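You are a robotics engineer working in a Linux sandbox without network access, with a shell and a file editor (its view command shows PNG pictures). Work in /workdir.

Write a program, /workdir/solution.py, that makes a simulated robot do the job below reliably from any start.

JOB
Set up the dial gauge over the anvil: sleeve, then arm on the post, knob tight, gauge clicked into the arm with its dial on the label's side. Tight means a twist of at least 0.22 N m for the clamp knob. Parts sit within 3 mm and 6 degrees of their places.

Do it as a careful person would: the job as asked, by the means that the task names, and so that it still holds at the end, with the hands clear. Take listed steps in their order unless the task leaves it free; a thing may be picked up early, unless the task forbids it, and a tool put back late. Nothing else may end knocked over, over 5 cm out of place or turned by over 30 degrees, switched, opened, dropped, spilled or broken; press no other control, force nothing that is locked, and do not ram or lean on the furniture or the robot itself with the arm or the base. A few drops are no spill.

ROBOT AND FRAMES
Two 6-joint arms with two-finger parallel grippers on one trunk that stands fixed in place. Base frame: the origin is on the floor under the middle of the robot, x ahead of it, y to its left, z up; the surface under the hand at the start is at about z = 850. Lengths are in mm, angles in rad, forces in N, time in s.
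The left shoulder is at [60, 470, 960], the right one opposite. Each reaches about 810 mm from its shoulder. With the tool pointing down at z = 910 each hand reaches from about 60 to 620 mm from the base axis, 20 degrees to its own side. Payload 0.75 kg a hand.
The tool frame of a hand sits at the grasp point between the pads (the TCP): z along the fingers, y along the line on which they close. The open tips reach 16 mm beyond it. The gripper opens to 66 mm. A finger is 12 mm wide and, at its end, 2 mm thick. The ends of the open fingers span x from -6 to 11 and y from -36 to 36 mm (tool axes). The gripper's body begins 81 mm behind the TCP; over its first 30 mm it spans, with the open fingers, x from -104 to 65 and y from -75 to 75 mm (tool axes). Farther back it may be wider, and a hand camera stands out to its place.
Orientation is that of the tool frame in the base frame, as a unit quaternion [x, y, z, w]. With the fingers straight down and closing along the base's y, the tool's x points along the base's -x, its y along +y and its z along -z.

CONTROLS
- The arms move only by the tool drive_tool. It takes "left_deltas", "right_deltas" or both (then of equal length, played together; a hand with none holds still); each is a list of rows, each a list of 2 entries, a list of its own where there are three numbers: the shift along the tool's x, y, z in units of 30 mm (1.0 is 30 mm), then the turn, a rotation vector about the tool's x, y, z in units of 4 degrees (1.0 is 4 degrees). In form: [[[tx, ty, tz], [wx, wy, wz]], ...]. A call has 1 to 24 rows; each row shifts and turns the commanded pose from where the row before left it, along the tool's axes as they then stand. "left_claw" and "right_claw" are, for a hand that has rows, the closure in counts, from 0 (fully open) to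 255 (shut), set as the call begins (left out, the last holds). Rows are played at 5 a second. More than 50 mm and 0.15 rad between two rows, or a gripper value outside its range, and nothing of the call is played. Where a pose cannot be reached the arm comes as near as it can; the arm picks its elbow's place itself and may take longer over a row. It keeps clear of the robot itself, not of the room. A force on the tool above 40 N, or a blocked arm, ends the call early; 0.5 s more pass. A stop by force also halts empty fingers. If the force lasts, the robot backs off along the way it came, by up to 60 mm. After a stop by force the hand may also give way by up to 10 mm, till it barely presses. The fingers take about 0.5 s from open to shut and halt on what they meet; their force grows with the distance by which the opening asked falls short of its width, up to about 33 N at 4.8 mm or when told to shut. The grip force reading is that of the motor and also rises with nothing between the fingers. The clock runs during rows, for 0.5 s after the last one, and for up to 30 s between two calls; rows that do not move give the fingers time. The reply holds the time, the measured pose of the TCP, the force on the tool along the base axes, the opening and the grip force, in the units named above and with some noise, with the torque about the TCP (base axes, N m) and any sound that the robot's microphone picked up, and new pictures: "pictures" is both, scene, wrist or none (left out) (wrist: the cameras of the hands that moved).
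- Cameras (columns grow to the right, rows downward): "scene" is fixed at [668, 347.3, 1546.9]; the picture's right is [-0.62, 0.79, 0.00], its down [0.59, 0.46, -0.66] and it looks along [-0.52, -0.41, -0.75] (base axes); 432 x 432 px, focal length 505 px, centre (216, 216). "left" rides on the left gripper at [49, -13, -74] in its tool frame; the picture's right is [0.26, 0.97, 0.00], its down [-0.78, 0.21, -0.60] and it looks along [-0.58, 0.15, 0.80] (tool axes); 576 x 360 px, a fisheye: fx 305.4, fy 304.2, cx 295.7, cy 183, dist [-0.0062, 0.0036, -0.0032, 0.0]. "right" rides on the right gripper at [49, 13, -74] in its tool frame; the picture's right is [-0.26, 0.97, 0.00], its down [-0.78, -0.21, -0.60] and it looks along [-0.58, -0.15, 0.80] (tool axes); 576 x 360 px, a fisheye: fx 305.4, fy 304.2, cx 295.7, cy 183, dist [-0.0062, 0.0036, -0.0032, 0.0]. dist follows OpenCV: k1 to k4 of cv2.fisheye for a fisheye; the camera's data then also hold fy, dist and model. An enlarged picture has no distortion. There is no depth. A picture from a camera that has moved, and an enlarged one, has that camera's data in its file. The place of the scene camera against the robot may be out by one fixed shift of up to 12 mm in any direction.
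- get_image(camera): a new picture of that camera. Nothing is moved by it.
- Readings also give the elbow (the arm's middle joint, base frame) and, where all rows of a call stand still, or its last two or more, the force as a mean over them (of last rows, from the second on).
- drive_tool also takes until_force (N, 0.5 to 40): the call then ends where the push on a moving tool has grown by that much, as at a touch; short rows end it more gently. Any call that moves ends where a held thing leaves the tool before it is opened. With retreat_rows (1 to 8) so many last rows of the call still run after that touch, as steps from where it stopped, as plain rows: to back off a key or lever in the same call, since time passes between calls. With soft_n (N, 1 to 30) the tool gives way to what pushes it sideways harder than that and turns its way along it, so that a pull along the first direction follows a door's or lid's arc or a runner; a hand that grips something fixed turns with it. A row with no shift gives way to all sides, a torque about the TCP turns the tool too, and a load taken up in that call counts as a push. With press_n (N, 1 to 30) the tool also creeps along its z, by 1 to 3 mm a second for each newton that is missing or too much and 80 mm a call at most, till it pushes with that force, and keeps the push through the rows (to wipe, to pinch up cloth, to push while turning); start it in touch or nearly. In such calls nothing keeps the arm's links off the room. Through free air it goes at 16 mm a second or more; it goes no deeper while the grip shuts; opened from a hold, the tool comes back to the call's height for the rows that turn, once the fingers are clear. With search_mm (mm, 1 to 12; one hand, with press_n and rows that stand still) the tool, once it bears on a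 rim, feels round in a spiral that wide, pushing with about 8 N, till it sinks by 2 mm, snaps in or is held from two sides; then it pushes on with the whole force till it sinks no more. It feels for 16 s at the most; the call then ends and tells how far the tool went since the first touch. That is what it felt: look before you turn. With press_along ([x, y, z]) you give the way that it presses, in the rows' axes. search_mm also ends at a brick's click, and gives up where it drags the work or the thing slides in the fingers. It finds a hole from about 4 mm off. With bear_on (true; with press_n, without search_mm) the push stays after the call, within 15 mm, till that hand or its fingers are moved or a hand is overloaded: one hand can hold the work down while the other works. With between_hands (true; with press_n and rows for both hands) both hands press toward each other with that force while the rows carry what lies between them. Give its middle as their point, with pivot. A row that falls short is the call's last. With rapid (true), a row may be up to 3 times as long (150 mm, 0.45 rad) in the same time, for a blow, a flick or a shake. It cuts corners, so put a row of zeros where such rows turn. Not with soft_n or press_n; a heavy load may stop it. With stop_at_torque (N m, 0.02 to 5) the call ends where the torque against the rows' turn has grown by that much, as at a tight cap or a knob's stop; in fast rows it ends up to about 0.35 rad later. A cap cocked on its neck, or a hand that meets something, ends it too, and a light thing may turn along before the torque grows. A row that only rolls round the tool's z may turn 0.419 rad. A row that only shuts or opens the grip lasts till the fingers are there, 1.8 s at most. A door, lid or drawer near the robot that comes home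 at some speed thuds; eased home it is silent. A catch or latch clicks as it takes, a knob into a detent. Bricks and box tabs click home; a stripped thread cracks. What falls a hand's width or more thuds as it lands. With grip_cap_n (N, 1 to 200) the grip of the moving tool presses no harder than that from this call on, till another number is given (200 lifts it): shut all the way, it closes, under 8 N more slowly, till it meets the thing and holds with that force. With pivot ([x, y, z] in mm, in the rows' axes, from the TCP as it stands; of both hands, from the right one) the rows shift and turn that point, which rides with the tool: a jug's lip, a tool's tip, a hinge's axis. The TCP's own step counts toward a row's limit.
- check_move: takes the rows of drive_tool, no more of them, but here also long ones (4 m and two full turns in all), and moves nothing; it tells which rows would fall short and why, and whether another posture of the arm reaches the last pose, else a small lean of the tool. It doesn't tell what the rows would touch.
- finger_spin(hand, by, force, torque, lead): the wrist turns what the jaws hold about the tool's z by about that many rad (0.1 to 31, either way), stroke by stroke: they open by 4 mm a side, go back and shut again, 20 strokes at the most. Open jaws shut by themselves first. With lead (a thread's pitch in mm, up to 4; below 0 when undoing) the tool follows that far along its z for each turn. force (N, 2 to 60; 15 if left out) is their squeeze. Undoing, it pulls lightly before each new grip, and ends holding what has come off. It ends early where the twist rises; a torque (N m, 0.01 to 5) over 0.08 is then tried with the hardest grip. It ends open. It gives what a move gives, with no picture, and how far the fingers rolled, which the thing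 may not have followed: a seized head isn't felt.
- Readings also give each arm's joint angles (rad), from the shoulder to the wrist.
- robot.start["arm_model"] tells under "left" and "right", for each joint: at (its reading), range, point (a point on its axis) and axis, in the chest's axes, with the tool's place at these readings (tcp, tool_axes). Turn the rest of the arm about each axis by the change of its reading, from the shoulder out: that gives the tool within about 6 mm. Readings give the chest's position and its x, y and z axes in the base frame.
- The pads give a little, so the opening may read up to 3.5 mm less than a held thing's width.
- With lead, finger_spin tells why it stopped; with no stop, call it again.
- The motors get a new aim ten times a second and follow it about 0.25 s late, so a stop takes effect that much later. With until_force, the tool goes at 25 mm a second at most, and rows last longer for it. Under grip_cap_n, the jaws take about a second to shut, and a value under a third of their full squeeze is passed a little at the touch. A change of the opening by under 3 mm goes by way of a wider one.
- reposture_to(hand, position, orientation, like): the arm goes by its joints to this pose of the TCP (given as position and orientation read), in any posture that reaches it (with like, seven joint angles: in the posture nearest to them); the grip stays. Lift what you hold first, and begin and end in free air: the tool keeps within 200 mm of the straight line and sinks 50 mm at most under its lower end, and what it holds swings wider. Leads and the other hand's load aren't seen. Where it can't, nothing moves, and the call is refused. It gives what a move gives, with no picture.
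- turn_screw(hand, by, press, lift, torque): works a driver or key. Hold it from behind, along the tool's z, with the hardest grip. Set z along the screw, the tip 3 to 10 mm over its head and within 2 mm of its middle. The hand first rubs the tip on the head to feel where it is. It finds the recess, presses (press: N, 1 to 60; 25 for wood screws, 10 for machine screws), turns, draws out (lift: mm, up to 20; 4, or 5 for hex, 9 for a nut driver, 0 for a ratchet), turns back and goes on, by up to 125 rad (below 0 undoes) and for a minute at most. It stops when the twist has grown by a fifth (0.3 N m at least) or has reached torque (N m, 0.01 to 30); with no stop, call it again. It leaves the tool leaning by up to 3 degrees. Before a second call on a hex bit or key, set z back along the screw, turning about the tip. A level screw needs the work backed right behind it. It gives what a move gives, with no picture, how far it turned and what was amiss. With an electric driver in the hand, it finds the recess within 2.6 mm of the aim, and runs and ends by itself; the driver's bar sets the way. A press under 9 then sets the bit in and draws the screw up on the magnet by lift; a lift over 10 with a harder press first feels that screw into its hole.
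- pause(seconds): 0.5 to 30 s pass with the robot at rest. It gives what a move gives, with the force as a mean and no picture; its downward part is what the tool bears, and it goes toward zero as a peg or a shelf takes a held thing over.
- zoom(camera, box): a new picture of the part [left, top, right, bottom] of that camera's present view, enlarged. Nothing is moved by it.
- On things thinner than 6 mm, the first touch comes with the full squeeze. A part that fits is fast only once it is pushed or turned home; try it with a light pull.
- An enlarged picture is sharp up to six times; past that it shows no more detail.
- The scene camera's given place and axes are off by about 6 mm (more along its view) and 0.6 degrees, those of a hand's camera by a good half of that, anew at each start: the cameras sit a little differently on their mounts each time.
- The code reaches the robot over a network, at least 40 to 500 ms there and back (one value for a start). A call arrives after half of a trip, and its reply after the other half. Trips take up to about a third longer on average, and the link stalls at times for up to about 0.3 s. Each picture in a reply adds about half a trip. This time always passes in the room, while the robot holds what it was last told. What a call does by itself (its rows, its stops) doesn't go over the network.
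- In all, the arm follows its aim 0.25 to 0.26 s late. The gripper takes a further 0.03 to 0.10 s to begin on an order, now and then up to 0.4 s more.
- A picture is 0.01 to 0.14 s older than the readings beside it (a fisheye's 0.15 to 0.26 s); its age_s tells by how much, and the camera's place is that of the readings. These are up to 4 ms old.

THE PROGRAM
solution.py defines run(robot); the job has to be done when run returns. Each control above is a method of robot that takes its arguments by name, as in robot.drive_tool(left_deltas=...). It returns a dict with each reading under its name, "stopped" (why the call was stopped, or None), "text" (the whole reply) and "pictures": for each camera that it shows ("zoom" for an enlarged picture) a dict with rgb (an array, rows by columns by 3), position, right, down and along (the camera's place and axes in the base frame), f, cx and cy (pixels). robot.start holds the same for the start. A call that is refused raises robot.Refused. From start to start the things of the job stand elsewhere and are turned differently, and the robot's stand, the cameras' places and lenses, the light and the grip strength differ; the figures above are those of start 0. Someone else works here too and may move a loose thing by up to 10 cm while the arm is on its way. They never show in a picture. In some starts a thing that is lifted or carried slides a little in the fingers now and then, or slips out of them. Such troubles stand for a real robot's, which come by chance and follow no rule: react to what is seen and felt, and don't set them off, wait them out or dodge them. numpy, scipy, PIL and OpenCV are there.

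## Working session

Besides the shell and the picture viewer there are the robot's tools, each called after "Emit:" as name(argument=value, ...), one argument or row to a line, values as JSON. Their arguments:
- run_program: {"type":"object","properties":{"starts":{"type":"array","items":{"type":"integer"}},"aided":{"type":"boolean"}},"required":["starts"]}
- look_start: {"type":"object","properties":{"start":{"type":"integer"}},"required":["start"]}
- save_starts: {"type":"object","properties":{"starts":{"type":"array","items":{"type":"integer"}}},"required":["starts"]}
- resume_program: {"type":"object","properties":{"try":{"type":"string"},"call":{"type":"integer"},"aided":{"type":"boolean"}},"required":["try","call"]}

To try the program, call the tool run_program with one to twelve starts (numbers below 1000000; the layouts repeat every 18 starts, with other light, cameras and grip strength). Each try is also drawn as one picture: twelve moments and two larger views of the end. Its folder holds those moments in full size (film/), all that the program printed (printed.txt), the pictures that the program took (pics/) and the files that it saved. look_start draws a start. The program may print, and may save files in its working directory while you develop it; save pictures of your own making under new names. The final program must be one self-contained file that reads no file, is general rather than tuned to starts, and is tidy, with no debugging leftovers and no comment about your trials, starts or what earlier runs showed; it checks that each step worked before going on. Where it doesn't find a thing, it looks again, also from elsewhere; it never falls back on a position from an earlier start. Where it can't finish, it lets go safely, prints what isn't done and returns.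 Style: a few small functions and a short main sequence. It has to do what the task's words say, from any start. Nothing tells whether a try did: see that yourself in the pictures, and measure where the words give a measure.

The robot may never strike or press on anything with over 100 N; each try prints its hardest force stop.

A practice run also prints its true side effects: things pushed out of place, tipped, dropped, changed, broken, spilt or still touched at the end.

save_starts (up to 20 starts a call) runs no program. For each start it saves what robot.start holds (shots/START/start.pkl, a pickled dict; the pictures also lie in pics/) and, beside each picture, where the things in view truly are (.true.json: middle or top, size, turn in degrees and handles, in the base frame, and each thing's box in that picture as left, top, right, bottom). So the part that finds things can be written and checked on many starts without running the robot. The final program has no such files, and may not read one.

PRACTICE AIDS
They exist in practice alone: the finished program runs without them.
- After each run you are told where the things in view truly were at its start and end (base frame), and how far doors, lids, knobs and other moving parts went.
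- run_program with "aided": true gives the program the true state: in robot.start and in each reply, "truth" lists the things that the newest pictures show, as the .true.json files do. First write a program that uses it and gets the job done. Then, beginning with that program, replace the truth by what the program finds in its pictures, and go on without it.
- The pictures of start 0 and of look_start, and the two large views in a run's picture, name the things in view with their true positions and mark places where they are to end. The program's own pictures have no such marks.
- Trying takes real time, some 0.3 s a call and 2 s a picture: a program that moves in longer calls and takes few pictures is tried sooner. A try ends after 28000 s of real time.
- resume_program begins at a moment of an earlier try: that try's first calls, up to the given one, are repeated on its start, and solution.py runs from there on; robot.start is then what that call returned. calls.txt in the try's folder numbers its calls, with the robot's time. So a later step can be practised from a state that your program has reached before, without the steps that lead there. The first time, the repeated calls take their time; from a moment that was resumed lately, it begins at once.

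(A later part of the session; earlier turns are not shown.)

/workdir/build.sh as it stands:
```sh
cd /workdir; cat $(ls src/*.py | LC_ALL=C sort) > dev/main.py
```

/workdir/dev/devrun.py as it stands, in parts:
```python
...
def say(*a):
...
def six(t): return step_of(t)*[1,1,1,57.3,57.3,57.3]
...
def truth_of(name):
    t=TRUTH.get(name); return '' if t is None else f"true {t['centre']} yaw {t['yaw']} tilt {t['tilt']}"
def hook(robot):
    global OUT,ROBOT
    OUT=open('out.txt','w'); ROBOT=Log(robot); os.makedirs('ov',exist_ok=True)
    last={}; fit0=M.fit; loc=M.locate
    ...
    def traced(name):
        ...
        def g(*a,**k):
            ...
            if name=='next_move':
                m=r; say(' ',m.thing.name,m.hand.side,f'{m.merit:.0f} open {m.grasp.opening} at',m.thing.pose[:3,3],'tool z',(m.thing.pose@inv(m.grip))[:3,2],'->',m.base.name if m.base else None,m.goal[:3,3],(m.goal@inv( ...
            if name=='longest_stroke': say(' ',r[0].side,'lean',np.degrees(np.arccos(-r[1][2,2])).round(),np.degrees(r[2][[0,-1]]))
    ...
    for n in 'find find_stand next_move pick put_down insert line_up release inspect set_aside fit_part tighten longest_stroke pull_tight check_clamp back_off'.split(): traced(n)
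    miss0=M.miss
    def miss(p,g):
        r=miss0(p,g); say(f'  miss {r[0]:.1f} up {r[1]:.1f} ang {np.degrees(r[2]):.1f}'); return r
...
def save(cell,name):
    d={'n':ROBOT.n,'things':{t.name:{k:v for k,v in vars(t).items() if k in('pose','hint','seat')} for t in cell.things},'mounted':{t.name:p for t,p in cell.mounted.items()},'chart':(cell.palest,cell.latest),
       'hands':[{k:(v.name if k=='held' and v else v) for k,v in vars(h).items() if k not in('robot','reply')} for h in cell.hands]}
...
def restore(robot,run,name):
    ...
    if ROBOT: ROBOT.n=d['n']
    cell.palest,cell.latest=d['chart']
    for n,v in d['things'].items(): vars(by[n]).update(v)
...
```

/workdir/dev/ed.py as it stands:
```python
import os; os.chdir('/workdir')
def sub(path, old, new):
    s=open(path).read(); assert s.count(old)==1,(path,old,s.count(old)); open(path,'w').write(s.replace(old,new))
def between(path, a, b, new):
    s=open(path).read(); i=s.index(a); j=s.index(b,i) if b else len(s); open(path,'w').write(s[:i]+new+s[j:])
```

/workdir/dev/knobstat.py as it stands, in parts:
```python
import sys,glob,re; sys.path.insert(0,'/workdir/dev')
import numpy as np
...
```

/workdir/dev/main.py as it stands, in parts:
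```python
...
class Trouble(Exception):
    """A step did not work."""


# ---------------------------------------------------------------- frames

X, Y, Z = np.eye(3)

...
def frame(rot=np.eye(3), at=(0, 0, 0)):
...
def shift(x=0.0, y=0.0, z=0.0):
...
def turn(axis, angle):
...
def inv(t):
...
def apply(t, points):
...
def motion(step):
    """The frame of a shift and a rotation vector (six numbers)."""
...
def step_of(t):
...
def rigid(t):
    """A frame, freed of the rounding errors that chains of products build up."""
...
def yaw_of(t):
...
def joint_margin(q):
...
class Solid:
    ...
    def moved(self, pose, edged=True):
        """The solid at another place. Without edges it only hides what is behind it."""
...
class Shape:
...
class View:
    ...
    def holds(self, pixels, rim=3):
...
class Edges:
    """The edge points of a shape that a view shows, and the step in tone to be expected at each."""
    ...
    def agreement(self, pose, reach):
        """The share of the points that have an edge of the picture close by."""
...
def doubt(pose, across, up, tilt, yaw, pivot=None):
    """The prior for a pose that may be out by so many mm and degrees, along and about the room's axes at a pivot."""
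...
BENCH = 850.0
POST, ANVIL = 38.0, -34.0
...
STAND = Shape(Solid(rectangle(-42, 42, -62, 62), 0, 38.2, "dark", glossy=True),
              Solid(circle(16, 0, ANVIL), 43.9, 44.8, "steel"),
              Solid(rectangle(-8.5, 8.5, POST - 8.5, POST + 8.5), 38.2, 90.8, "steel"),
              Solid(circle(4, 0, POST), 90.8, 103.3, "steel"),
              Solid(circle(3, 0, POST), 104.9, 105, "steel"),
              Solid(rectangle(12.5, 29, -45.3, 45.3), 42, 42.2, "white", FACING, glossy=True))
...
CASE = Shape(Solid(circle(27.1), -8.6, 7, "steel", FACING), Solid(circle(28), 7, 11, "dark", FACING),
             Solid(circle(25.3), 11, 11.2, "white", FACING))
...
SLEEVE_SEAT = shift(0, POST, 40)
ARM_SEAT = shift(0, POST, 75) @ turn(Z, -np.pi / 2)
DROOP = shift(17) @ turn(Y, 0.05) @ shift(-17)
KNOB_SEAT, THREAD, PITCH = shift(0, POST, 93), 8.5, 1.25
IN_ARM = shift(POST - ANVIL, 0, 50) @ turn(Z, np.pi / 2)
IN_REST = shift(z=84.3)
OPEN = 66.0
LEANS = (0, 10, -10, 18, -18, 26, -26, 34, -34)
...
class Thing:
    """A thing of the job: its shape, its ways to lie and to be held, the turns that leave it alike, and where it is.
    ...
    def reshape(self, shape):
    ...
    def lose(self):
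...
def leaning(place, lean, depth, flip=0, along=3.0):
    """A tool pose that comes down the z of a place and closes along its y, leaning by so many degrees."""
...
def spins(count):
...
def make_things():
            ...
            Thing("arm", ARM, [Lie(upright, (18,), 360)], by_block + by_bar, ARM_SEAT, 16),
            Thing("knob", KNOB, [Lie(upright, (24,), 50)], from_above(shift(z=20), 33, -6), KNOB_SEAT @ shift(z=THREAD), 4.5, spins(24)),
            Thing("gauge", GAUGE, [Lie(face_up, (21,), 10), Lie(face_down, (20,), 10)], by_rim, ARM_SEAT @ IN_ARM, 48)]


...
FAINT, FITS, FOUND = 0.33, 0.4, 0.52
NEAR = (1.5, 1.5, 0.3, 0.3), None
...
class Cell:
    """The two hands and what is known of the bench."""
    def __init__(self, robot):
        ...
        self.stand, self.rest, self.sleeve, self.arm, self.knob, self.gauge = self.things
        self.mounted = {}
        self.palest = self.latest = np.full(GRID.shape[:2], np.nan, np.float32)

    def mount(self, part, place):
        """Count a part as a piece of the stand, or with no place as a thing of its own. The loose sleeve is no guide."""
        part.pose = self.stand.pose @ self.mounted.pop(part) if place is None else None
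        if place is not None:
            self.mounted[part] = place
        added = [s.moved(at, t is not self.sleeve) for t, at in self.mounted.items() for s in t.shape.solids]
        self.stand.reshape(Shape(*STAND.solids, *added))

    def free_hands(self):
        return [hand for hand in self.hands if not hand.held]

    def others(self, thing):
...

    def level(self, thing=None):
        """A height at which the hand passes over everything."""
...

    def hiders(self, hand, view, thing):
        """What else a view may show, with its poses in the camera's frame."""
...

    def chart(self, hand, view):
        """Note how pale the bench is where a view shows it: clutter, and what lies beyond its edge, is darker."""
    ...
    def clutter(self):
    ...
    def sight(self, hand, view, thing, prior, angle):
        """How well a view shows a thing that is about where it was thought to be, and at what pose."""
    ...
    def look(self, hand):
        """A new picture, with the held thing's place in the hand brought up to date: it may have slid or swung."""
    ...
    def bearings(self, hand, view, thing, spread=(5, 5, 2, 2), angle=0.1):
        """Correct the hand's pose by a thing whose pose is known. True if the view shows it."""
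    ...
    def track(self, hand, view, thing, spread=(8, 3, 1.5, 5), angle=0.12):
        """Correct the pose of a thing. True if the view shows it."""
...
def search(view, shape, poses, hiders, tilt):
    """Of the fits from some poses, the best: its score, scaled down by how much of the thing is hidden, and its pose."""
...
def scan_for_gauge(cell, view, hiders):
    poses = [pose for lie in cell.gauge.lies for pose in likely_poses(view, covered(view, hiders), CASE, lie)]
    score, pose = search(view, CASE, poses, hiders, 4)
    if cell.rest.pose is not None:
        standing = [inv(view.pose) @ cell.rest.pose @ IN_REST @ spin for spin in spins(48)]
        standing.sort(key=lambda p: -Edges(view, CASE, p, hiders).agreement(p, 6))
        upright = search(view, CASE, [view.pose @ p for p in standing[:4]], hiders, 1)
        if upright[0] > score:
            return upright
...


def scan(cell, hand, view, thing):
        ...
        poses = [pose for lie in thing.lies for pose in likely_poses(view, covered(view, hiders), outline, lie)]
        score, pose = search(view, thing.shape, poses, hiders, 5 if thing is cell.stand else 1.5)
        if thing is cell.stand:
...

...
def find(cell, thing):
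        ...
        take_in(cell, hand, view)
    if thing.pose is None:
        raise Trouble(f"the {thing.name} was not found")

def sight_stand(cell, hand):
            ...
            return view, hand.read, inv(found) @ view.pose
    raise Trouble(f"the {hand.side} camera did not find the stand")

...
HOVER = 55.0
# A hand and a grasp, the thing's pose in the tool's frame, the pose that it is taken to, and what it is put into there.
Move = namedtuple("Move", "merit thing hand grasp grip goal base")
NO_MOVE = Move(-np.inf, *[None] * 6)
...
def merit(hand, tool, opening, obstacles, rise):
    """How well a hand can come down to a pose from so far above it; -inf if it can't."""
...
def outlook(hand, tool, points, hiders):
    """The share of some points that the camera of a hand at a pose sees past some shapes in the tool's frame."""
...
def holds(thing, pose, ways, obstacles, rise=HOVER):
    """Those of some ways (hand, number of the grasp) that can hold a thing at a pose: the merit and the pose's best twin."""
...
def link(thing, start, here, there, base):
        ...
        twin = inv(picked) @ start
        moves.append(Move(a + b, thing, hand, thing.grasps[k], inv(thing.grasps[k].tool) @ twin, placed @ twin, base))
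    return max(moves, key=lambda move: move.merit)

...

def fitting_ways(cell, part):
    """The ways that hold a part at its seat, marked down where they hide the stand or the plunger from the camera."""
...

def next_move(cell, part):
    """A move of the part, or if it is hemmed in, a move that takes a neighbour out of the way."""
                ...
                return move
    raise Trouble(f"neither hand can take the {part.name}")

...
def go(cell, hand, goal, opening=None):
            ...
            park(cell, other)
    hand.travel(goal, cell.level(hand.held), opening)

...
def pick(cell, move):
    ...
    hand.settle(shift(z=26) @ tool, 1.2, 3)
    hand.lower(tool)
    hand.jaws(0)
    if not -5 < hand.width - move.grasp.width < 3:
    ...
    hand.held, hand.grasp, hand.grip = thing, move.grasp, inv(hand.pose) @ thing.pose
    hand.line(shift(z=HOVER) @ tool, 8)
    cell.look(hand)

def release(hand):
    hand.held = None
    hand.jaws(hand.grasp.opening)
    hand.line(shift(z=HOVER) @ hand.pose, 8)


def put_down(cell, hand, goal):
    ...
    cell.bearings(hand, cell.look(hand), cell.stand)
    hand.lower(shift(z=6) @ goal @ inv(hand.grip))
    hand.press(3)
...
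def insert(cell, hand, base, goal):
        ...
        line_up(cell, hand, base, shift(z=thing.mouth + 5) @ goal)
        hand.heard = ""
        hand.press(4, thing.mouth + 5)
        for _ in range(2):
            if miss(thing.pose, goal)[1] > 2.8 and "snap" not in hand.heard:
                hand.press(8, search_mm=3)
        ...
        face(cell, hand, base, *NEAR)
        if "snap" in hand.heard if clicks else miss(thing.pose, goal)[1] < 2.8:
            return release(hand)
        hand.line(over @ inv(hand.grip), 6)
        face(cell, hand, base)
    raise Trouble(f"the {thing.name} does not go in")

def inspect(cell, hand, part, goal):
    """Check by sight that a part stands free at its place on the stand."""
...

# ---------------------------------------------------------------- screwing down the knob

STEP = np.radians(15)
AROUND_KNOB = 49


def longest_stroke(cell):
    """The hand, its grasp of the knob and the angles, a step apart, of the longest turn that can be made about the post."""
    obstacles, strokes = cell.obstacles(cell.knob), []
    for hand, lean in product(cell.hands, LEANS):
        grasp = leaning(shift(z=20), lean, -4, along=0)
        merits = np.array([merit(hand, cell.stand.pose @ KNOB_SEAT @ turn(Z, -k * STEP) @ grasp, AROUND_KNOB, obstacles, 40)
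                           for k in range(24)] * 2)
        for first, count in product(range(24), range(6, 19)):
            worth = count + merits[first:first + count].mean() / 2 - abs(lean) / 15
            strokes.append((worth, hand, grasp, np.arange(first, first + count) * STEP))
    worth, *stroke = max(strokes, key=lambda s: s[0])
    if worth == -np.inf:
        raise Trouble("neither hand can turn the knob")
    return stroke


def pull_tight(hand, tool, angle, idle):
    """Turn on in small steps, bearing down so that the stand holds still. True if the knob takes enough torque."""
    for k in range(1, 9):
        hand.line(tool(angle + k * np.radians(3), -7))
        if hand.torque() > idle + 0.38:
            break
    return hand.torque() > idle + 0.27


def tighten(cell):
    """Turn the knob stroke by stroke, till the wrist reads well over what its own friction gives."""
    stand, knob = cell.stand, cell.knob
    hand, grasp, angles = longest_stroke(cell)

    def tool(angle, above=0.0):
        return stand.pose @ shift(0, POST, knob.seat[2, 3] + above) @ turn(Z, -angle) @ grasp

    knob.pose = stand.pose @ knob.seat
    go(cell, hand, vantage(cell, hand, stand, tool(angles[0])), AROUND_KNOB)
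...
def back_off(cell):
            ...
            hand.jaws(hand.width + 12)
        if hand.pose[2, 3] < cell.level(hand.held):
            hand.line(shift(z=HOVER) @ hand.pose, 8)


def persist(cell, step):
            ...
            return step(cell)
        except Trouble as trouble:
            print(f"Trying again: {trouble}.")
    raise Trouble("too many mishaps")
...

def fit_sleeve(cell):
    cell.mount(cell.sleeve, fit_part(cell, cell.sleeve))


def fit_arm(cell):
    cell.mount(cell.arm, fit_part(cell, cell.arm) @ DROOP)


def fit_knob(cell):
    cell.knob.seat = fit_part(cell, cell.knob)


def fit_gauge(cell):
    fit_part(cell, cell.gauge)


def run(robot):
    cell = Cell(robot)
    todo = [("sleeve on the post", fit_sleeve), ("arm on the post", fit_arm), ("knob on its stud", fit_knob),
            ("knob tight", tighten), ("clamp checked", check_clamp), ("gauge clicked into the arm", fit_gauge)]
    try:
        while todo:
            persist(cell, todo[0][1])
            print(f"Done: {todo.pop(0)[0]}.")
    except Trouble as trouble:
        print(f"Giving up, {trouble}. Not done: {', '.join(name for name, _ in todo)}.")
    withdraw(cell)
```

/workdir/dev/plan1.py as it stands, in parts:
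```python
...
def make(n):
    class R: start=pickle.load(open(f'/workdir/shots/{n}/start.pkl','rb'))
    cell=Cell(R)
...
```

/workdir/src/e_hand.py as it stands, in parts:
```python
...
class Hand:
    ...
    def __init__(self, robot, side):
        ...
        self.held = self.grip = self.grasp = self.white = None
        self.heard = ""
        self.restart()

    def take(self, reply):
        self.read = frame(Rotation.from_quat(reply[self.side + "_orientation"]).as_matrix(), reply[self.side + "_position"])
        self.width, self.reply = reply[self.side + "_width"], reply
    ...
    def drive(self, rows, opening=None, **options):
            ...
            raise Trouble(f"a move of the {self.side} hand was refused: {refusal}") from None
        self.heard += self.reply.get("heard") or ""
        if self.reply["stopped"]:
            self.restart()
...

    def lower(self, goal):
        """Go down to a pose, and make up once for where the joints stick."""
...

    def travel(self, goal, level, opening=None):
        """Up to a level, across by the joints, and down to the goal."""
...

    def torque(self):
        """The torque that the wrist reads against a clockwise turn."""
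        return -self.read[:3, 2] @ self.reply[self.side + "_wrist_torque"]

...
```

```bash
cd /workdir && grep -h -A4 "INSPECT" runs/028*/out.txt runs/029*/out.txt | grep "miss\|see . [akg]\|see . sl" | cut -c1-90 | paste - - | head -24
python3 - <<'E'
import sys; sys.path.insert(0,'/workdir/dev')
from ed import *
# ---- hand
between('src/e_hand.py','    def lower(self','    def travel(','''    def glide(self, goal):
        """Go slowly up or down to a pose, and make up once for where the joints stick."""
        way = np.sign(goal[2, 3] - self.pose[2, 3])
        self.line(goal, 7 + way)
        if way * (goal - self.pose)[2, 3] > 1.5:
            self.trim()
            self.follow([self.aim] * 2)

    def lifted(self, joints, level):
        """The joint angles, with the shoulder turned back till the hand and its load are above a level."""
        points = np.vstack([lump.corners for lump in gripper(OPEN)] + ([apply(self.grip, self.held.cloud)] if self.held else []))
        for back in np.arange(0, 0.9, 0.005):
            raised = joints - (0, back, 0, 0, 0, 0)
            if apply(self.pose_at(raised), points)[:, 2].min() > level:
                break
        return raised

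''')
sub('src/e_hand.py','''    def torque(self):''','''    def ease(self):
        """Take the push of a press off what the hand bears on: a stop by touch sets the command back to the hand's pose."""
        if not self.reply["stopped"]:
            self.drive([[(-self.pose[2, :3] / 30).tolist(), [0, 0, 0]]] * 6, until_force=0.8)
            self.restart()

    def torque(self):''')
# ---- cell
between('src/f_look.py','    def mount(self','    def free_hands','''    def mount(self, part, place):
        """Count a part as a piece of the stand, or with no place as a thing of its own. Only the arm is a guide to the eye."""
        self.mounted.pop(part, None)
        if place is not None:
            self.mounted[part], part.pose = place, None
        added = [s.moved(at, t is self.arm) for t, at in self.mounted.items() for s in t.shape.solids]
        self.stand.reshape(Shape(*STAND.solids, *added))

''')
between('src/f_look.py','    def level(self','    def hiders','''    def level(self):
        """A height at which a hand passes over all that stands on the bench."""
        standing = [t for t in self.others(None) if all(hand.held is not t for hand in self.hands)]
        return max([apply(t.pose, t.cloud)[:, 2].max() for t in standing] + [BENCH + 120]) + 22

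''')
sub('src/f_look.py','''        self.mounted = {}
''','''        self.mounted, self.turns_left = {}, TURNS
''')
sub('src/d_things.py','KNOB_SEAT, THREAD, PITCH = shift(0, POST, 93), 8.5, 1.25','KNOB_SEAT, THREAD, TURNS = shift(0, POST, 93), 8.0, 6.0')
sub('src/d_things.py','KNOB_SEAT @ shift(z=THREAD), 4.5','KNOB_SEAT @ shift(z=THREAD), 5')
# ---- finding
sub('src/f_m_find.py','''    score, pose = search(view, CASE, poses, hiders, 4)
    if cell.rest.pose is not None:
        standing = [inv(view.pose) @ cell.rest.pose @ IN_REST @ spin for spin in spins(48)]
        standing.sort(key=lambda p: -Edges(view, CASE, p, hiders).agreement(p, 6))
''','''    score, pose = search(view, CASE, poses, hiders, 4)
    holders = [] if cell.rest.pose is None else [cell.rest.pose @ IN_REST]
    for holder in holders + ([cell.stand.pose @ cell.gauge.seat] if cell.arm in cell.mounted else []):
        standing = [inv(view.pose) @ holder @ spin for spin in spins(48)]
        standing.sort(key=lambda p: -Edges(view, CASE, p, hiders).agreement(p, 6))
''')
sub('src/f_m_find.py','''        score, pose = search(view, thing.shape, poses, hiders, 5 if''','''        poses += [] if thing.seat is None else [cell.stand.pose @ thing.seat @ spin for spin in thing.twins[:3]]
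        score, pose = search(view, thing.shape, poses, hiders, 5 if''')
sub('src/f_m_find.py','''    if thing.pose is None:
        raise Trouble(f"the {thing.name} was not found")''','''    if thing.pose is None:
        raise Impasse(f"the {thing.name} was not found")''')
sub('src/f_m_find.py','raise Trouble(f"the {hand.side} camera did not find the stand")','raise Impasse(f"the {hand.side} camera did not find the stand")')
sub('src/a_head.py','''    """A step did not work."""
''','''    """A step did not work."""


class Impasse(Trouble):
    """A step did not work, and another try would go the same way."""
''')
# ---- planning
sub('src/g_plan.py','''# A hand and a grasp, the thing's pose in the tool's frame, the pose that it is taken to, and what it is put into there.
Move = namedtuple("Move", "merit thing hand grasp grip goal base")''','''# A hand and a grasp, the thing's pose in the tool's frame, what it is put into (None for the bench), and its pose on that.
Move = namedtuple("Move", "merit thing hand grasp grip base place")''')
sub('src/g_plan.py','''        moves.append(Move(a + b, thing, hand, thing.grasps[k], inv(thing.grasps[k].tool) @ twin, placed @ twin, base))
''','''        place = (inv(base.pose) @ placed if base else placed) @ twin
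        moves.append(Move(a + b, thing, hand, thing.grasps[k], inv(thing.grasps[k].tool) @ twin, base, place))
''')
between('src/g_plan.py','def fitting_ways','def next_move','''def in_sight(table, part, base):
    """The ways to put a part into another thing, marked down where they hide that or the plunger from the camera."""
    target, plunger = apply(base.pose, base.cloud[::8]), part.cloud[part.cloud[:, 2] < -40]
    for (hand, k), (score, pose) in table.items():
        grasp = part.grasps[k]
        hiders = [(part.shape, inv(grasp.tool)), (Shape(*gripper(grasp.width)[:4]), np.eye(4))]
        score += 60 * min(outlook(hand, shift(z=part.mouth + 4) @ pose @ grasp.tool, target, hiders) - 0.35, 0)
        if len(plunger):
            score += 50 * min(outlook(hand, grasp.tool, plunger, hiders) - 0.6, 0)
        table[hand, k] = score, pose
    return table


def plan(cell, part, clutter, direct=True):
    """The best move of a part toward its seat: straight there, or first to where it can be taken anew."""
    obstacles, ways = np.vstack([cell.obstacles(part), clutter]), list(product(cell.hands, range(len(part.grasps))))
    here, fitting = holds(part, part.pose, ways, obstacles), [(hand, k) for hand, k in ways if part.grasps[k].fits]
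    there = in_sight(holds(part, cell.stand.pose @ part.seat, fitting, cell.obstacles(part), part.mouth + 20), part, cell.stand)
    best = link(part, part.pose, here, there, cell.stand) if direct else NO_MOVE
    if best.merit > -22 or not here:
        return best
    for pose, base in stations(cell, part, 12 if len(part.twins) == 1 else 1):
        leaving = holds(part, pose, best_ways(here), obstacles)
        first = link(part, part.pose, here, in_sight(leaving, part, base) if base else leaving, base)
        if first.merit > best.merit + 12:
            second = link(part, pose, holds(part, pose, best_ways(there), obstacles), there, cell.stand)
            onward = max(second.merit, -200 - np.linalg.norm(pose[:2, 3] - (300, -60)) / 5) - (20 if base else 12)
            best = max(best, first._replace(merit=first.merit + onward), key=lambda move: move.merit)
    return best


''')
sub('src/g_plan.py','raise Trouble(f"neither hand can take','raise Impasse(f"neither hand can take')
# ---- steps
sub('src/h_steps.py','hand.travel(goal, cell.level(hand.held), opening)','hand.travel(goal, cell.level(), opening)')
sub('src/h_steps.py','    hand.lower(tool)\n','    hand.glide(tool)\n')
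sub('src/h_steps.py','    hand.line(shift(z=HOVER) @ tool, 8)\n','    hand.glide(shift(z=HOVER) @ tool)\n')
sub('src/h_steps.py','''    hand.held = None
    hand.jaws(hand.grasp.opening)
    hand.line(shift(z=HOVER) @ hand.pose, 8)
''','''    hand.ease()
    hand.held, above = None, shift(z=HOVER) @ hand.pose
    hand.jaws(hand.grasp.opening)
    hand.glide(above)
''')
sub('src/h_steps.py','hand.lower(shift(z=6)','hand.glide(shift(z=6)')
sub('src/h_steps.py','''        hand.line(over @ inv(hand.grip), 6)
''','''        hand.ease()
        hand.glide(over @ inv(hand.grip))
''')
between('src/h_steps.py','def inspect',None,'''def inspect(cell, hand, part):
    """See where a part stands now that it is free."""
    go(cell, hand, vantage(cell, hand, part, hand.pose))
    if not cell.track(hand, face(cell, hand, cell.stand), part, (2, 3, 3, 3)):
        part.lose()
        raise Trouble(f"the {part.name} is not seen on the stand")


def seated(cell, part):
    aside, above, angle = min((miss(part.pose, cell.stand.pose @ part.seat @ twin) for twin in spins_of(part)), key=lambda m: m[2])
    return aside < 4 and abs(above) < 4 and angle < 0.1


def deliver(cell, hand, base, place):
    if base is None:
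        put_down(cell, hand, place)
    else:
        insert(cell, hand, base, base.pose @ place)


def set_aside(cell, hand):
    """Leave the held thing wherever the hand has most room for that."""
    obstacles = np.vstack([cell.obstacles(hand.held), cell.clutter()])
    goal, base = max(stations(cell, hand.held, 12), default=(None, None),
                     key=lambda station: merit(hand, station[0] @ inv(hand.grip), hand.grasp.opening, obstacles, HOVER))
    if goal is None:
        raise Impasse(f"there is no room to put down the {hand.held.name}")
    deliver(cell, hand, base, inv(base.pose) @ goal if base else goal)


def fit_part(cell, part):
    """Bring a part to its seat, in as many moves as that takes."""
    for _ in range(6):
        if seated(cell, part):
            return
        move = next_move(cell, part)
        pick(cell, move)
        deliver(cell, move.hand, move.base, move.place)
        if move.base is cell.stand:
            inspect(cell, move.hand, part)
    raise Impasse(f"the {part.name} does not get to its seat")
''')
sub('src/h_steps.py','''    aside, above, angle = min((miss(part.pose, cell.stand.pose @ part.seat @ twin) for twin in spins_of(part)), key=lambda m: m[2])
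    return aside < 4 and abs(above) < 4 and angle < 0.1
''','''    off = step_of(inv(cell.stand.pose @ part.seat) @ part.pose)
    upright, turned = part.pose[2, 2] > np.cos(0.12), len(part.twins) == 1 and abs(off[5]) > 0.1
    return np.linalg.norm(off[:3]) < 4 and upright and not turned
''')
# ---- knob
open('src/i_knob.py','w').write('''

# ---------------------------------------------------------------- screwing down the knob

STEP = np.radians(6)
AROUND_KNOB = 49


def longest_stroke(cell):
    """The hand, its grasp of the knob and the angles, a step apart, of the longest turn that can be made about the post."""
    obstacles, strokes, sector = cell.obstacles(None), [], np.radians(15)
    for hand, lean in product(cell.hands, LEANS):
        grasp = leaning(shift(z=20), lean, -4, along=0)
        merits = np.array([merit(hand, cell.stand.pose @ KNOB_SEAT @ turn(Z, -k * sector) @ grasp, AROUND_KNOB, obstacles, 40)
                           for k in range(24)] * 2)
        for first, count in product(range(24), range(6, 19)):
            worth = count + merits[first:first + count].mean() / 2 - abs(lean) / 15
            strokes.append((worth, hand, grasp, np.arange(first * sector, (first + count - 1) * sector, STEP)))
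    worth, *stroke = max(strokes, key=lambda s: s[0])
    if worth == -np.inf:
        raise Impasse("neither hand can turn the knob")
    return stroke


def come_to_knob(cell, hand, tool, angles):
    """Bring the open fingers round the knob. The result is what the wrist's friction reads on a turn above it."""
    go(cell, hand, vantage(cell, hand, cell.stand, tool(angles[0])), AROUND_KNOB)
    face(cell, hand, cell.stand)
    hand.line(tool(angles[0], 35))
    torques = []
    for angle in angles[2:12:2]:
        hand.line(tool(angle, 35))
        torques.append(hand.torque())
    hand.line(tool(angles[0], 35))
    face(cell, hand, cell.stand, (3, 3, 1, 1))
    hand.glide(tool(angles[0]))
    face(cell, hand, cell.stand, *NEAR)
    return torques


def wind(cell, hand, tool, angles, torques):
    """Turn the held knob, bearing down so that the stand holds still, and feel more often as the thread runs out.

    The result is the number of steps made, and whether the knob then binds.
    """
    done = 0
    for _ in angles:
        steps = angles[done:done + (5 if cell.turns_left > 0.4 else 1)]
        hand.follow([hand.joints(tool(angle, -6)) for angle in steps])
        done, cell.turns_left = done + len(steps), max(cell.turns_left - len(steps) * STEP / (2 * np.pi), 0)
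        torques.append(hand.torque())
        binds = torques[-1] > np.median(torques) + 0.15
        if binds or done == len(angles):
            return done, binds


def pull_tight(hand, tool, angle, idle):
    """Turn on in half steps. True if the knob then takes well over the torque that is asked for."""
    for k in range(1, 9):
        if hand.torque() < idle + 0.4:
            hand.line(tool(angle + k * STEP / 2, -8))
    return hand.torque() > idle + 0.33


def tighten(cell):
    """Screw the knob down stroke by stroke, till the wrist reads well over what its own friction gives."""
    hand, grasp, angles = longest_stroke(cell)

    def tool(angle, above=0.0):
        return cell.stand.pose @ KNOB_SEAT @ shift(z=THREAD * cell.turns_left / TURNS + above) @ turn(Z, -angle) @ grasp

    torques = come_to_knob(cell, hand, tool, angles)
    for _ in range(int((TURNS + 3) * 2 * np.pi / STEP / (len(angles) - 5))):
        hand.settle(tool(angles[0]), 1.0, 3)
        hand.jaws(0)
        if not 27 < hand.width < 36:
            raise Trouble("the fingers missed the knob")
        done, binds = wind(cell, hand, tool, angles[1:-4], torques)
        tight = binds and pull_tight(hand, tool, angles[done], np.median(torques))
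        hand.jaws(AROUND_KNOB)
        if tight:
            cell.turns_left = 0
            hand.glide(tool(angles[done + 2], HOVER))
            return hand
        hand.follow([hand.joints(tool(angle)) for angle in angles[done + 2 * binds::-1]])
        if not cell.track(hand, cell.look(hand), cell.stand, (3, 0.3, 0.1, 1.5), 0.05):
            raise Trouble("the stand is not seen under the knob")
    raise Impasse("the knob does not come tight")


def check_clamp(cell, hand):
    """See that the knob is down, and how the clamped arm is turned within its play: the gauge's seat goes with that."""
    stand, arm, knob, sights = cell.stand, cell.arm, cell.knob, []
    go(cell, hand, vantage(cell, hand, stand, hand.pose), OPEN)
    cell.mount(arm, ARM_SEAT)
    view = face(cell, hand, stand)
    for part, seat in ((arm, ARM_SEAT), (knob, KNOB_SEAT)):
        cell.mount(part, None)
        part.pose = stand.pose @ seat
    cell.bearings(hand, view, stand, *NEAR)
    cell.track(hand, view, arm, (0.5, 0.5, 0.3, 3), 0)
    for height, spin in product((0, THREAD), spins(21)[:3]):
        knob.pose = stand.pose @ KNOB_SEAT @ shift(z=height) @ spin
        sights.append(cell.sight(hand, view, knob, doubt(knob.pose, 1, 1.5, 1, 10), 0))
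    score, pose = max(sights, key=lambda sight: sight[0])
    place = ARM_SEAT @ turn(Z, yaw_of(inv(stand.pose @ ARM_SEAT) @ arm.pose))
    cell.mount(knob, KNOB_SEAT)
    cell.mount(arm, place)
    cell.gauge.seat = place @ IN_ARM
    if score > FOUND and miss(pose, stand.pose @ KNOB_SEAT)[1] > THREAD / 2:
        raise Trouble("the knob binds before it is down")
''')
# ---- run
sub('src/j_run.py','''        if hand.pose[2, 3] < cell.level(hand.held):
            hand.line(shift(z=HOVER) @ hand.pose, 8)
''','''        if hand.pose[2, 3] < cell.level() + 20:
            hand.glide(shift(z=HOVER) @ hand.pose)
''')
sub('src/j_run.py','''        except Trouble as trouble:
            print(f"Trying again''','''        except Impasse:
            raise
        except Trouble as trouble:
            print(f"Trying again''')
between('src/j_run.py','def fit_sleeve',None,'''def fit_sleeve(cell):
    fit_part(cell, cell.sleeve)
    cell.mount(cell.sleeve, SLEEVE_SEAT)


def fit_arm(cell):
    fit_part(cell, cell.arm)
    cell.mount(cell.arm, ARM_SEAT @ DROOP)


def fit_knob(cell):
    fit_part(cell, cell.knob)
    cell.mount(cell.knob, cell.knob.seat)


def clamp(cell):
    check_clamp(cell, tighten(cell))


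def fit_gauge(cell):
    fit_part(cell, cell.gauge)


def run(robot):
    cell = Cell(robot)
    todo = [("sleeve on the post", fit_sleeve), ("arm on the post", fit_arm), ("knob on its stud", fit_knob),
            ("knob tight", clamp), ("gauge clicked into the arm", fit_gauge)]
    try:
        while todo:
            persist(cell, todo[0][1])
            print(f"Done: {todo.pop(0)[0]}.")
    except Trouble as trouble:
        print(f"Giving up, {trouble}. Not done: {', '.join(name for name, _ in todo)}.")
    withdraw(cell)
''')
sub('dev/devrun.py',"""    OUT=open('out.txt','w');""","""    import signal
    def bark(*a): raise TimeoutError('dev watchdog')
    signal.signal(signal.SIGALRM,bark); signal.alarm(limit)
    OUT=open('out.txt','w');""")
sub('dev/devrun.py','def hook(robot):','def hook(robot,limit=2400):')
sub('dev/devrun.py',"m.goal[:3,3],(m.goal@inv(m.grip))[:3,2])","(gl:=m.base.pose@m.place if m.base else m.place)[:3,3],(gl@inv(m.grip))[:3,2],f'cpu {time.process_time():.0f}')")
sub('dev/devrun.py',"'mounted':{t.name","'turns_left':cell.turns_left,'mounted':{t.name")
sub('dev/devrun.py',"cell.palest,cell.latest=d['chart']","cell.palest,cell.latest=d['chart']; cell.turns_left=d['turns_left']")
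sub('dev/devrun.py',"""    miss0=M.miss
""","""    seated0=M.seated
    def seated(cell,part):
        r=seated0(cell,part); o=six(inv(cell.stand.pose@part.seat)@part.pose)
        if np.linalg.norm(o[:3])<40: say('  seated',r,o,truth_of(part.name))
        return r
    M.seated=seated
    miss0=M.miss
""")
E
sh build.sh; grep -n "while\|\.lower(\|PITCH\|fitting_ways\|level(hand" dev/main.py; cat dev/plan3.py
```

```text
[48]   see l sleeve 0.83 109 [ 1.0  0.9 -1.0 -0.9  0.1 -0.0] 	[48]   miss 1.3 up -1.8 ang 1.5
[80]   see l arm 0.86 463 [ 0.6 -3.4  0.7  3.3 -0.1  0.2] 	[80]   miss 0.8 up 2.0 ang 3.2
[137]   see l knob 0.71 114 [-0.5  0.4 -0.8 -0.1 -0.5 -0.3] 	[137]   miss 0.7 up -1.6 ang 1.3
[406]   see l gauge 0.75 451 [-0.2  3.6 -1.4 -1.4 -0.2 -0.5] 	[406]   miss 0.7 up -1.4 ang 1.4
[134]   see l sleeve 0.86 127 [ 0.3  0.6  0.0 -1.7  0.4 -0.0] 	[134]   miss 0.5 up -0.2 ang 0.8
[186]   see l arm 0.82 463 [ 1.7 -4.4  0.7  3.1  1.0  0.6] 	[186]   miss 1.0 up 2.2 ang 3.4
[220]   see l knob 0.80 120 [-0.3 -0.9  0.4  0.4  0.1  0.8] 	[220]   miss 0.7 up -0.8 ang 1.4
[51]   see l sleeve 0.85 86 [-0.4  0.7 -1.0  0.5 -1.4  0.1] 	[51]   miss 1.7 up -1.3 ang 4.2
[85]   see l arm 0.84 446 [-0.3 -2.2  0.7  3.2 -0.5  0.3] 	[85]   miss 0.6 up 1.6 ang 3.3
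[119]   see l knob 0.76 130 [-0.2  0.2 -0.5 -0.1 -0.3 -0.2] 	[119]   miss 0.2 up -1.4 ang 1.1
[397]   see l gauge 0.73 454 [ 3.7 -0.7 -0.1  0.3  1.8 -2.4] 	[397]   miss 1.5 up -0.2 ang 1.1
[62]   see l sleeve 0.92 123 [ 0.4  0.0  1.0 -0.1  0.4  0.1] 	[62]   miss 1.3 up 0.5 ang 1.7
[115]   see l arm 0.75 437 [ 2.6 -4.3  4.2  3.0  0.8 -0.7] 	[115]   miss 2.0 up 1.8 ang 2.9
[156]   see r knob 0.72 136 [-0.5 -0.0 -3.4 -0.2 -0.1  0.2] 	[156]   miss 0.4 up -1.7 ang 0.8
[49]   see l sleeve 0.86 111 [ 0.8  0.3 -1.0 -0.5  0.4 -0.0] 	[49]   miss 1.0 up -1.7 ang 1.1
[108]   see l arm 0.86 454 [ 3.4 -5.0  0.8  3.7  1.5  0.7] 	[108]   miss 0.8 up 1.5 ang 3.0
[146]   see l knob 0.81 100 [-0.5 -0.9 -0.1  0.9 -0.4  0.5] 	[146]   miss 0.9 up -1.3 ang 1.4
[453]   see r gauge 0.22 383 [-0.9  1.5 -0.8  0.8  0.5 -1.5] REJECTED	
1427:        while todo:
from plan1 import *
def chart(cell,n):
    S=cell.stand.pose; P=np.ones(GRID.shape[:2],np.float32); P[(GRID[...,0]<S[0,3]-195)|(GRID[...,1]<S[1,3]-210)]=.45; L=P.copy()
    for t in all_truth(n):
        if t['name'] in('parts scale','ink pad'):
            q=apply(inv(shift(*t['centre'])@turn(Z,np.radians(t['yaw']))),GRID); m=(np.abs(q[...,:2])<np.array(t['size'][:2])/2).all(2); P[m]=L[m]=.1
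    cell.palest,cell.latest=P,L
def one(n):
    cell=make(n); S=cell.stand.pose; chart(cell,n); out=[]
    if n==14: cell.gauge.pose=cell.gauge.pose@shift(z=-43)@turn(Y,np.pi)
    for t in cell.things[2:]:
        s=t.name+':'; t0=time.time()
        for leg in range(5):
            try: m=next_move(cell,t)
            except Trouble: s+=' NONE'; break
            tool=m.thing.pose@inv(m.grip); room=clearance(tool,m.grasp.opening,np.vstack([cell.obstacles(m.thing),cell.clutter()]))
            s+=f" {m.thing.name if m.thing is not t else ''}{m.hand.side[0]}{m.merit:.0f}(o{m.grasp.opening:.0f} room {min(room,99):.0f} lean {np.degrees(np.arccos(-tool[2,2])):.0f}/{np.degrees(np.arccos(-(m.goal@inv(m.grip))[2,2])):.0f})>"+(m.base.name if m.base else f'{m.goal[0,3]:.0f},{m.goal[1,3]:.0f}')
            if m.base is cell.stand: break
            m.thing.pose=m.goal
        cell.mount(t,t.seat); out.append(s.replace('>stand','')+f' {time.time()-t0:.0f}s')
    return f'{n} '+' | '.join(out)
if __name__=='__main__':
    import multiprocessing as mp
    with mp.Pool(2) as p:
        for r in p.imap(one,eval(sys.argv[1])): print(r,flush=True)
```

```bash
cd /workdir && python3 - <<'E'
import sys; sys.path.insert(0,'/workdir/dev')
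from ed import *
sub('src/e_hand.py','''        self.heard += self.reply.get("heard") or ""
''','''        heard = self.reply.get("heard") or ""
        self.clicked = "snap" in heard or self.clicked and "pop" not in heard
''')
sub('src/e_hand.py','''        self.heard = ""
''','''        self.clicked = False
''')
s=open('src/h_steps.py').read()
s=s.replace('hand.heard = ""','hand.clicked = False').replace('"snap" not in hand.heard','not hand.clicked').replace('"snap" in hand.heard','hand.clicked')
open('src/h_steps.py','w').write(s)
sub('src/h_steps.py','''    return np.linalg.norm(off[:3]) < 4 and upright and not turned
''','''    fast = part is not cell.gauge or any(hand.clicked for hand in cell.hands)
    return np.linalg.norm(off[:3]) < 4 and upright and fast and not turned
''')
E
sh build.sh; cat dev/plan1.py | head -30
cat > dev/dry.py <<'E'
"""dry run: ideal kinematic robot, sight stubbed. python3 dev/dry.py 'starts' [failrate]"""
import sys,os,time,pickle,random,io,contextlib,traceback; sys.path.insert(0,'/workdir/dev')
import main as M
from main import *
import plan1,plan3,devrun
class Fake:
    class Refused(Exception): pass
    def __init__(s,n):
        s.start=pickle.load(open(f'/workdir/shots/{n}/start.pkl','rb')); s.n=0; s.t=0; s.w={'left':66.,'right':66.}; s.turned=0
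        s.P={k:frame(Rotation.from_quat(s.start[k+'_orientation']).as_matrix(),s.start[k+'_position']) for k in s.w}
    def drive_tool(s,**k):
        s.n+=1; side='left' if 'left_deltas' in k else 'right'; rows=k[side+'_deltas']; h=next(x for x in CELL[0].hands if x.side==side); c=CELL[0]
        assert 1<=len(rows)<=24; s.t+=len(rows)*.2+.7; stopped=None; heard=None; before=s.P[side]
        if side+'_claw' in k:
            o=66*(1-k[side+'_claw']/255); s.w[side]=o if o>1 else (LAST[0].grasp.width-1 if c.knob not in c.mounted or LAST[0].thing is c.gauge else 32)
        for t,w in rows:
            t=np.array(t)*30; w=np.radians(w)*4
            if np.linalg.norm(t)>50 or np.linalg.norm(w)>.15: print('BIG ROW',np.linalg.norm(t),np.linalg.norm(w),[f.name for f in traceback.extract_stack()[-7:-2]],file=sys.stderr)
            if 'until_force' in k: stopped='touch'; break
            s.P[side]=rigid(s.P[side]@motion(np.r_[t,w]))
        if 'press_n' in k and h.held:
            dz=h.held.pose[2,3]-GOAL[0][2,3]; s.P[side]=shift(z=-dz)@s.P[side]
            if h.held is c.gauge and k['press_n']>10: heard='snap'
        if c.knob in c.mounted and s.w[side]<40 and not h.held: s.turned-=np.degrees(step_of(s.P[side]@inv(before))[5])
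        tq=.1+np.clip((s.turned-6.05*360)*.04,0,.6)*(s.w[side]<40)
        r={side+'_position':s.P[side][:3,3],side+'_orientation':Rotation.from_matrix(s.P[side][:3,:3]).as_quat(),side+'_width':s.w[side],side+'_wrist_torque':-tq*s.P[side][:3,2],'stopped':stopped}
        if heard: r['heard']=heard
        return r
CELL=[None]; LAST=[None]; GOAL=[None]; FAIL=float(sys.argv[2]) if len(sys.argv)>2 else 0
def one(n):
    random.seed(n+(int(sys.argv[3]) if len(sys.argv)>3 else 0)); R=Fake(n); true=plan1.make(n); plan3.chart(true,n)
    if n==14: true.gauge.pose=true.gauge.pose@shift(z=-43)@turn(Y,np.pi)
    last={t.name:t.pose for t in true.things}
    init=Cell.__init__; saved={k:getattr(M,k) for k in('pick','deliver','scan')}; lose=Thing.lose
    def init2(s,robot): init(s,robot); CELL[0]=s; s.palest,s.latest=true.palest,true.latest
    def pick(cell,m): LAST[0]=m; return saved['pick'](cell,m)
    def deliver(cell,hand,base,place): GOAL[0]=base.pose@place if base else place; return saved['deliver'](cell,hand,base,place)
    def lose2(t):
        if t.pose is not None: last[t.name]=t.pose
        lose(t)
    class V:
        def __init__(s,h): s.pose=h.pose@h.mount
    Cell.__init__=init2; M.pick=pick; M.deliver=deliver; Thing.lose=lose2; M.scan=lambda cell,hand,view,thing: last[thing.name]
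    Hand.picture=lambda h:V(h); Hand.calibrate=lambda h,v:None; Cell.chart=lambda *a:None
    def sight(c,hand,view,thing,*a):
        assert thing.pose is not None,thing.name
        return (0. if random.random()<FAIL else .9),thing.pose
    Cell.sight=sight
    out=io.StringIO(); t0=time.time()
    try:
        with contextlib.redirect_stdout(out): M.run(R)
    except Exception: out.write(traceback.format_exc())
    finally:
        Cell.__init__=init; Thing.lose=lose
        for k,v in saved.items(): setattr(M,k,v)
    return f'{n}: {R.n} calls {R.t:.0f}s cpu {time.time()-t0:.0f} turned {R.turned/360:.2f} '+out.getvalue().replace('Done: ','').replace('\n',' ' if 'Traceback' not in out.getvalue() else '\n')
if __name__=='__main__':
    import multiprocessing as mp
    with mp.Pool(2) as p:
        for r in p.imap(one,eval(sys.argv[1])): print(r,flush=True)
E
export OMP_NUM_THREADS=1 OPENBLAS_NUM_THREADS=1; timeout 400 python3 dev/dry.py '[7,17,0,9]' 2>&1 | cut -c1-400 | head -50
```

```text
import sys,pickle,time; sys.path.insert(0,'/workdir/dev')
from devrun import *
key={'gauge stand':'stand','gauge rest':'rest','height sleeve':'sleeve','gauge arm':'arm','clamp knob':'knob','dial gauge':'gauge'}
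def make(n):
    class R: start=pickle.load(open(f'/workdir/shots/{n}/start.pkl','rb'))
    cell=Cell(R)
    for t in all_truth(n):
        if t['name'] in key: getattr(cell,key[t['name']]).pose=models0.true_pose(t)
    cell.stand.pose[2,3]=850
    return cell
if __name__=='__main__':
  for n in range(18):
    cell=make(n); S=cell.stand.pose; G=cell.gauge
    for t,g in [(cell.sleeve,S@shift(0,POST,39)),(cell.arm,S@shift(0,POST,74)@turn(Z,-np.pi/2)),(cell.knob,S@shift(0,POST,92))]:
        t.pose=g; cell.stand.join(t)
    goal=S@shift(0,ANVIL,124); obs=cell.obstacles(G)
    s=f'{n:2d} stand {S[:2,3]} gauge {G.pose[:3,3]} stem {-G.pose[:3,2]} face {-G.pose[2,0]:.1f}'
    for h in cell.hands:
        a=np.array([merit(h,G.pose@g.tool,66,obs,45) for g in G.grasps])>-np.inf; b=np.array([merit(h,goal@g.tool,66,obs,60) for g in G.grasps])>-np.inf
        a0=np.array([merit(h,G.pose@g.tool,66,obs[:0],45) for g in G.grasps])>-np.inf
        s+=f' | {h.side[0]} pick {a.sum()}({a0.sum()}) place {b.sum()} both {(a&b).sum()}'
    print(s)
BIG ROW 50.626083955504996 0.0758641240156291 ['deliver', 'insert', 'line_up', 'settle', 'follow']
BIG ROW 52.695649077382036 0.07859183113905033 ['deliver', 'insert', 'line_up', 'settle', 'follow']
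BIG ROW 55.114923243260094 0.08386758135456697 ['pick', 'pick', 'go', 'travel', 'follow']
7: 277 calls 549s cpu 5 turned 6.08 sleeve on the post. arm on the post. knob on its stud. knob tight. gauge clicked into the arm. 
17: 315 calls 607s cpu 4 turned 6.08 sleeve on the post. arm on the post. knob on its stud. knob tight. gauge clicked into the arm. 
0: 319 calls 643s cpu 22 turned 6.08 sleeve on the post. arm on the post. knob on its stud. knob tight. gauge clicked into the arm. 
9: 296 calls 584s cpu 14 turned 6.08 sleeve on the post. arm on the post. knob on its stud. knob tight. gauge clicked into the arm. 
```

```bash
cd /workdir && python3 - <<'E'
import sys; sys.path.insert(0,'/workdir/dev')
from ed import *
between('src/h_steps.py','def set_aside','def fit_part','''def set_aside(cell, hand):
    """Leave the held thing wherever the hand has most room for that."""
    obstacles = np.vstack([cell.obstacles(hand.held), cell.clutter()])

    def worth(station):
        tool = station[0] @ inv(hand.grip)
        handy = merit(hand, shift(z=3) @ tool, hand.grasp.opening, obstacles, HOVER) - (20 if station[1] else 0)
        return handy, joint_margin(hand.joints(tool)) > 0.05, -tool[2, 2]

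    goal, base = max(stations(cell, hand.held, 12), key=worth, default=(None, None))
    if goal is None:
        raise Impasse(f"there is no room to put down the {hand.held.name}")
    deliver(cell, hand, base, inv(base.pose) @ goal if base else goal)


''')
E
sh build.sh; export OMP_NUM_THREADS=1 OPENBLAS_NUM_THREADS=1; timeout 300 python3 dev/dry.py '[16,2]' 0.06 2>&1 | cut -c1-700 | head -40
```

```text
16: 489 calls 993s cpu 19 turned 6.08 Trying again: the stand is not where it was. Trying again: the sleeve cannot be lined up. Trying again: the sleeve cannot be lined up. Trying again: the stand is not where it was. sleeve on the post. Trying again: the stand is not where it was. arm on the post. knob on its stud. Trying again: the stand is not seen under the knob. knob tight. gauge clicked into the arm. 
2: 386 calls 769s cpu 19 turned 6.08 Trying again: the sleeve is not where it was. sleeve on the post. Trying again: the arm is not where it was. Trying again: the arm cannot be lined up. arm on the post. knob on its stud. Trying again: the stand is not seen under the knob. knob tight. Trying again: the gauge is not where it was. Trying again: the gauge is not where it was. gauge clicked into the arm. 
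```

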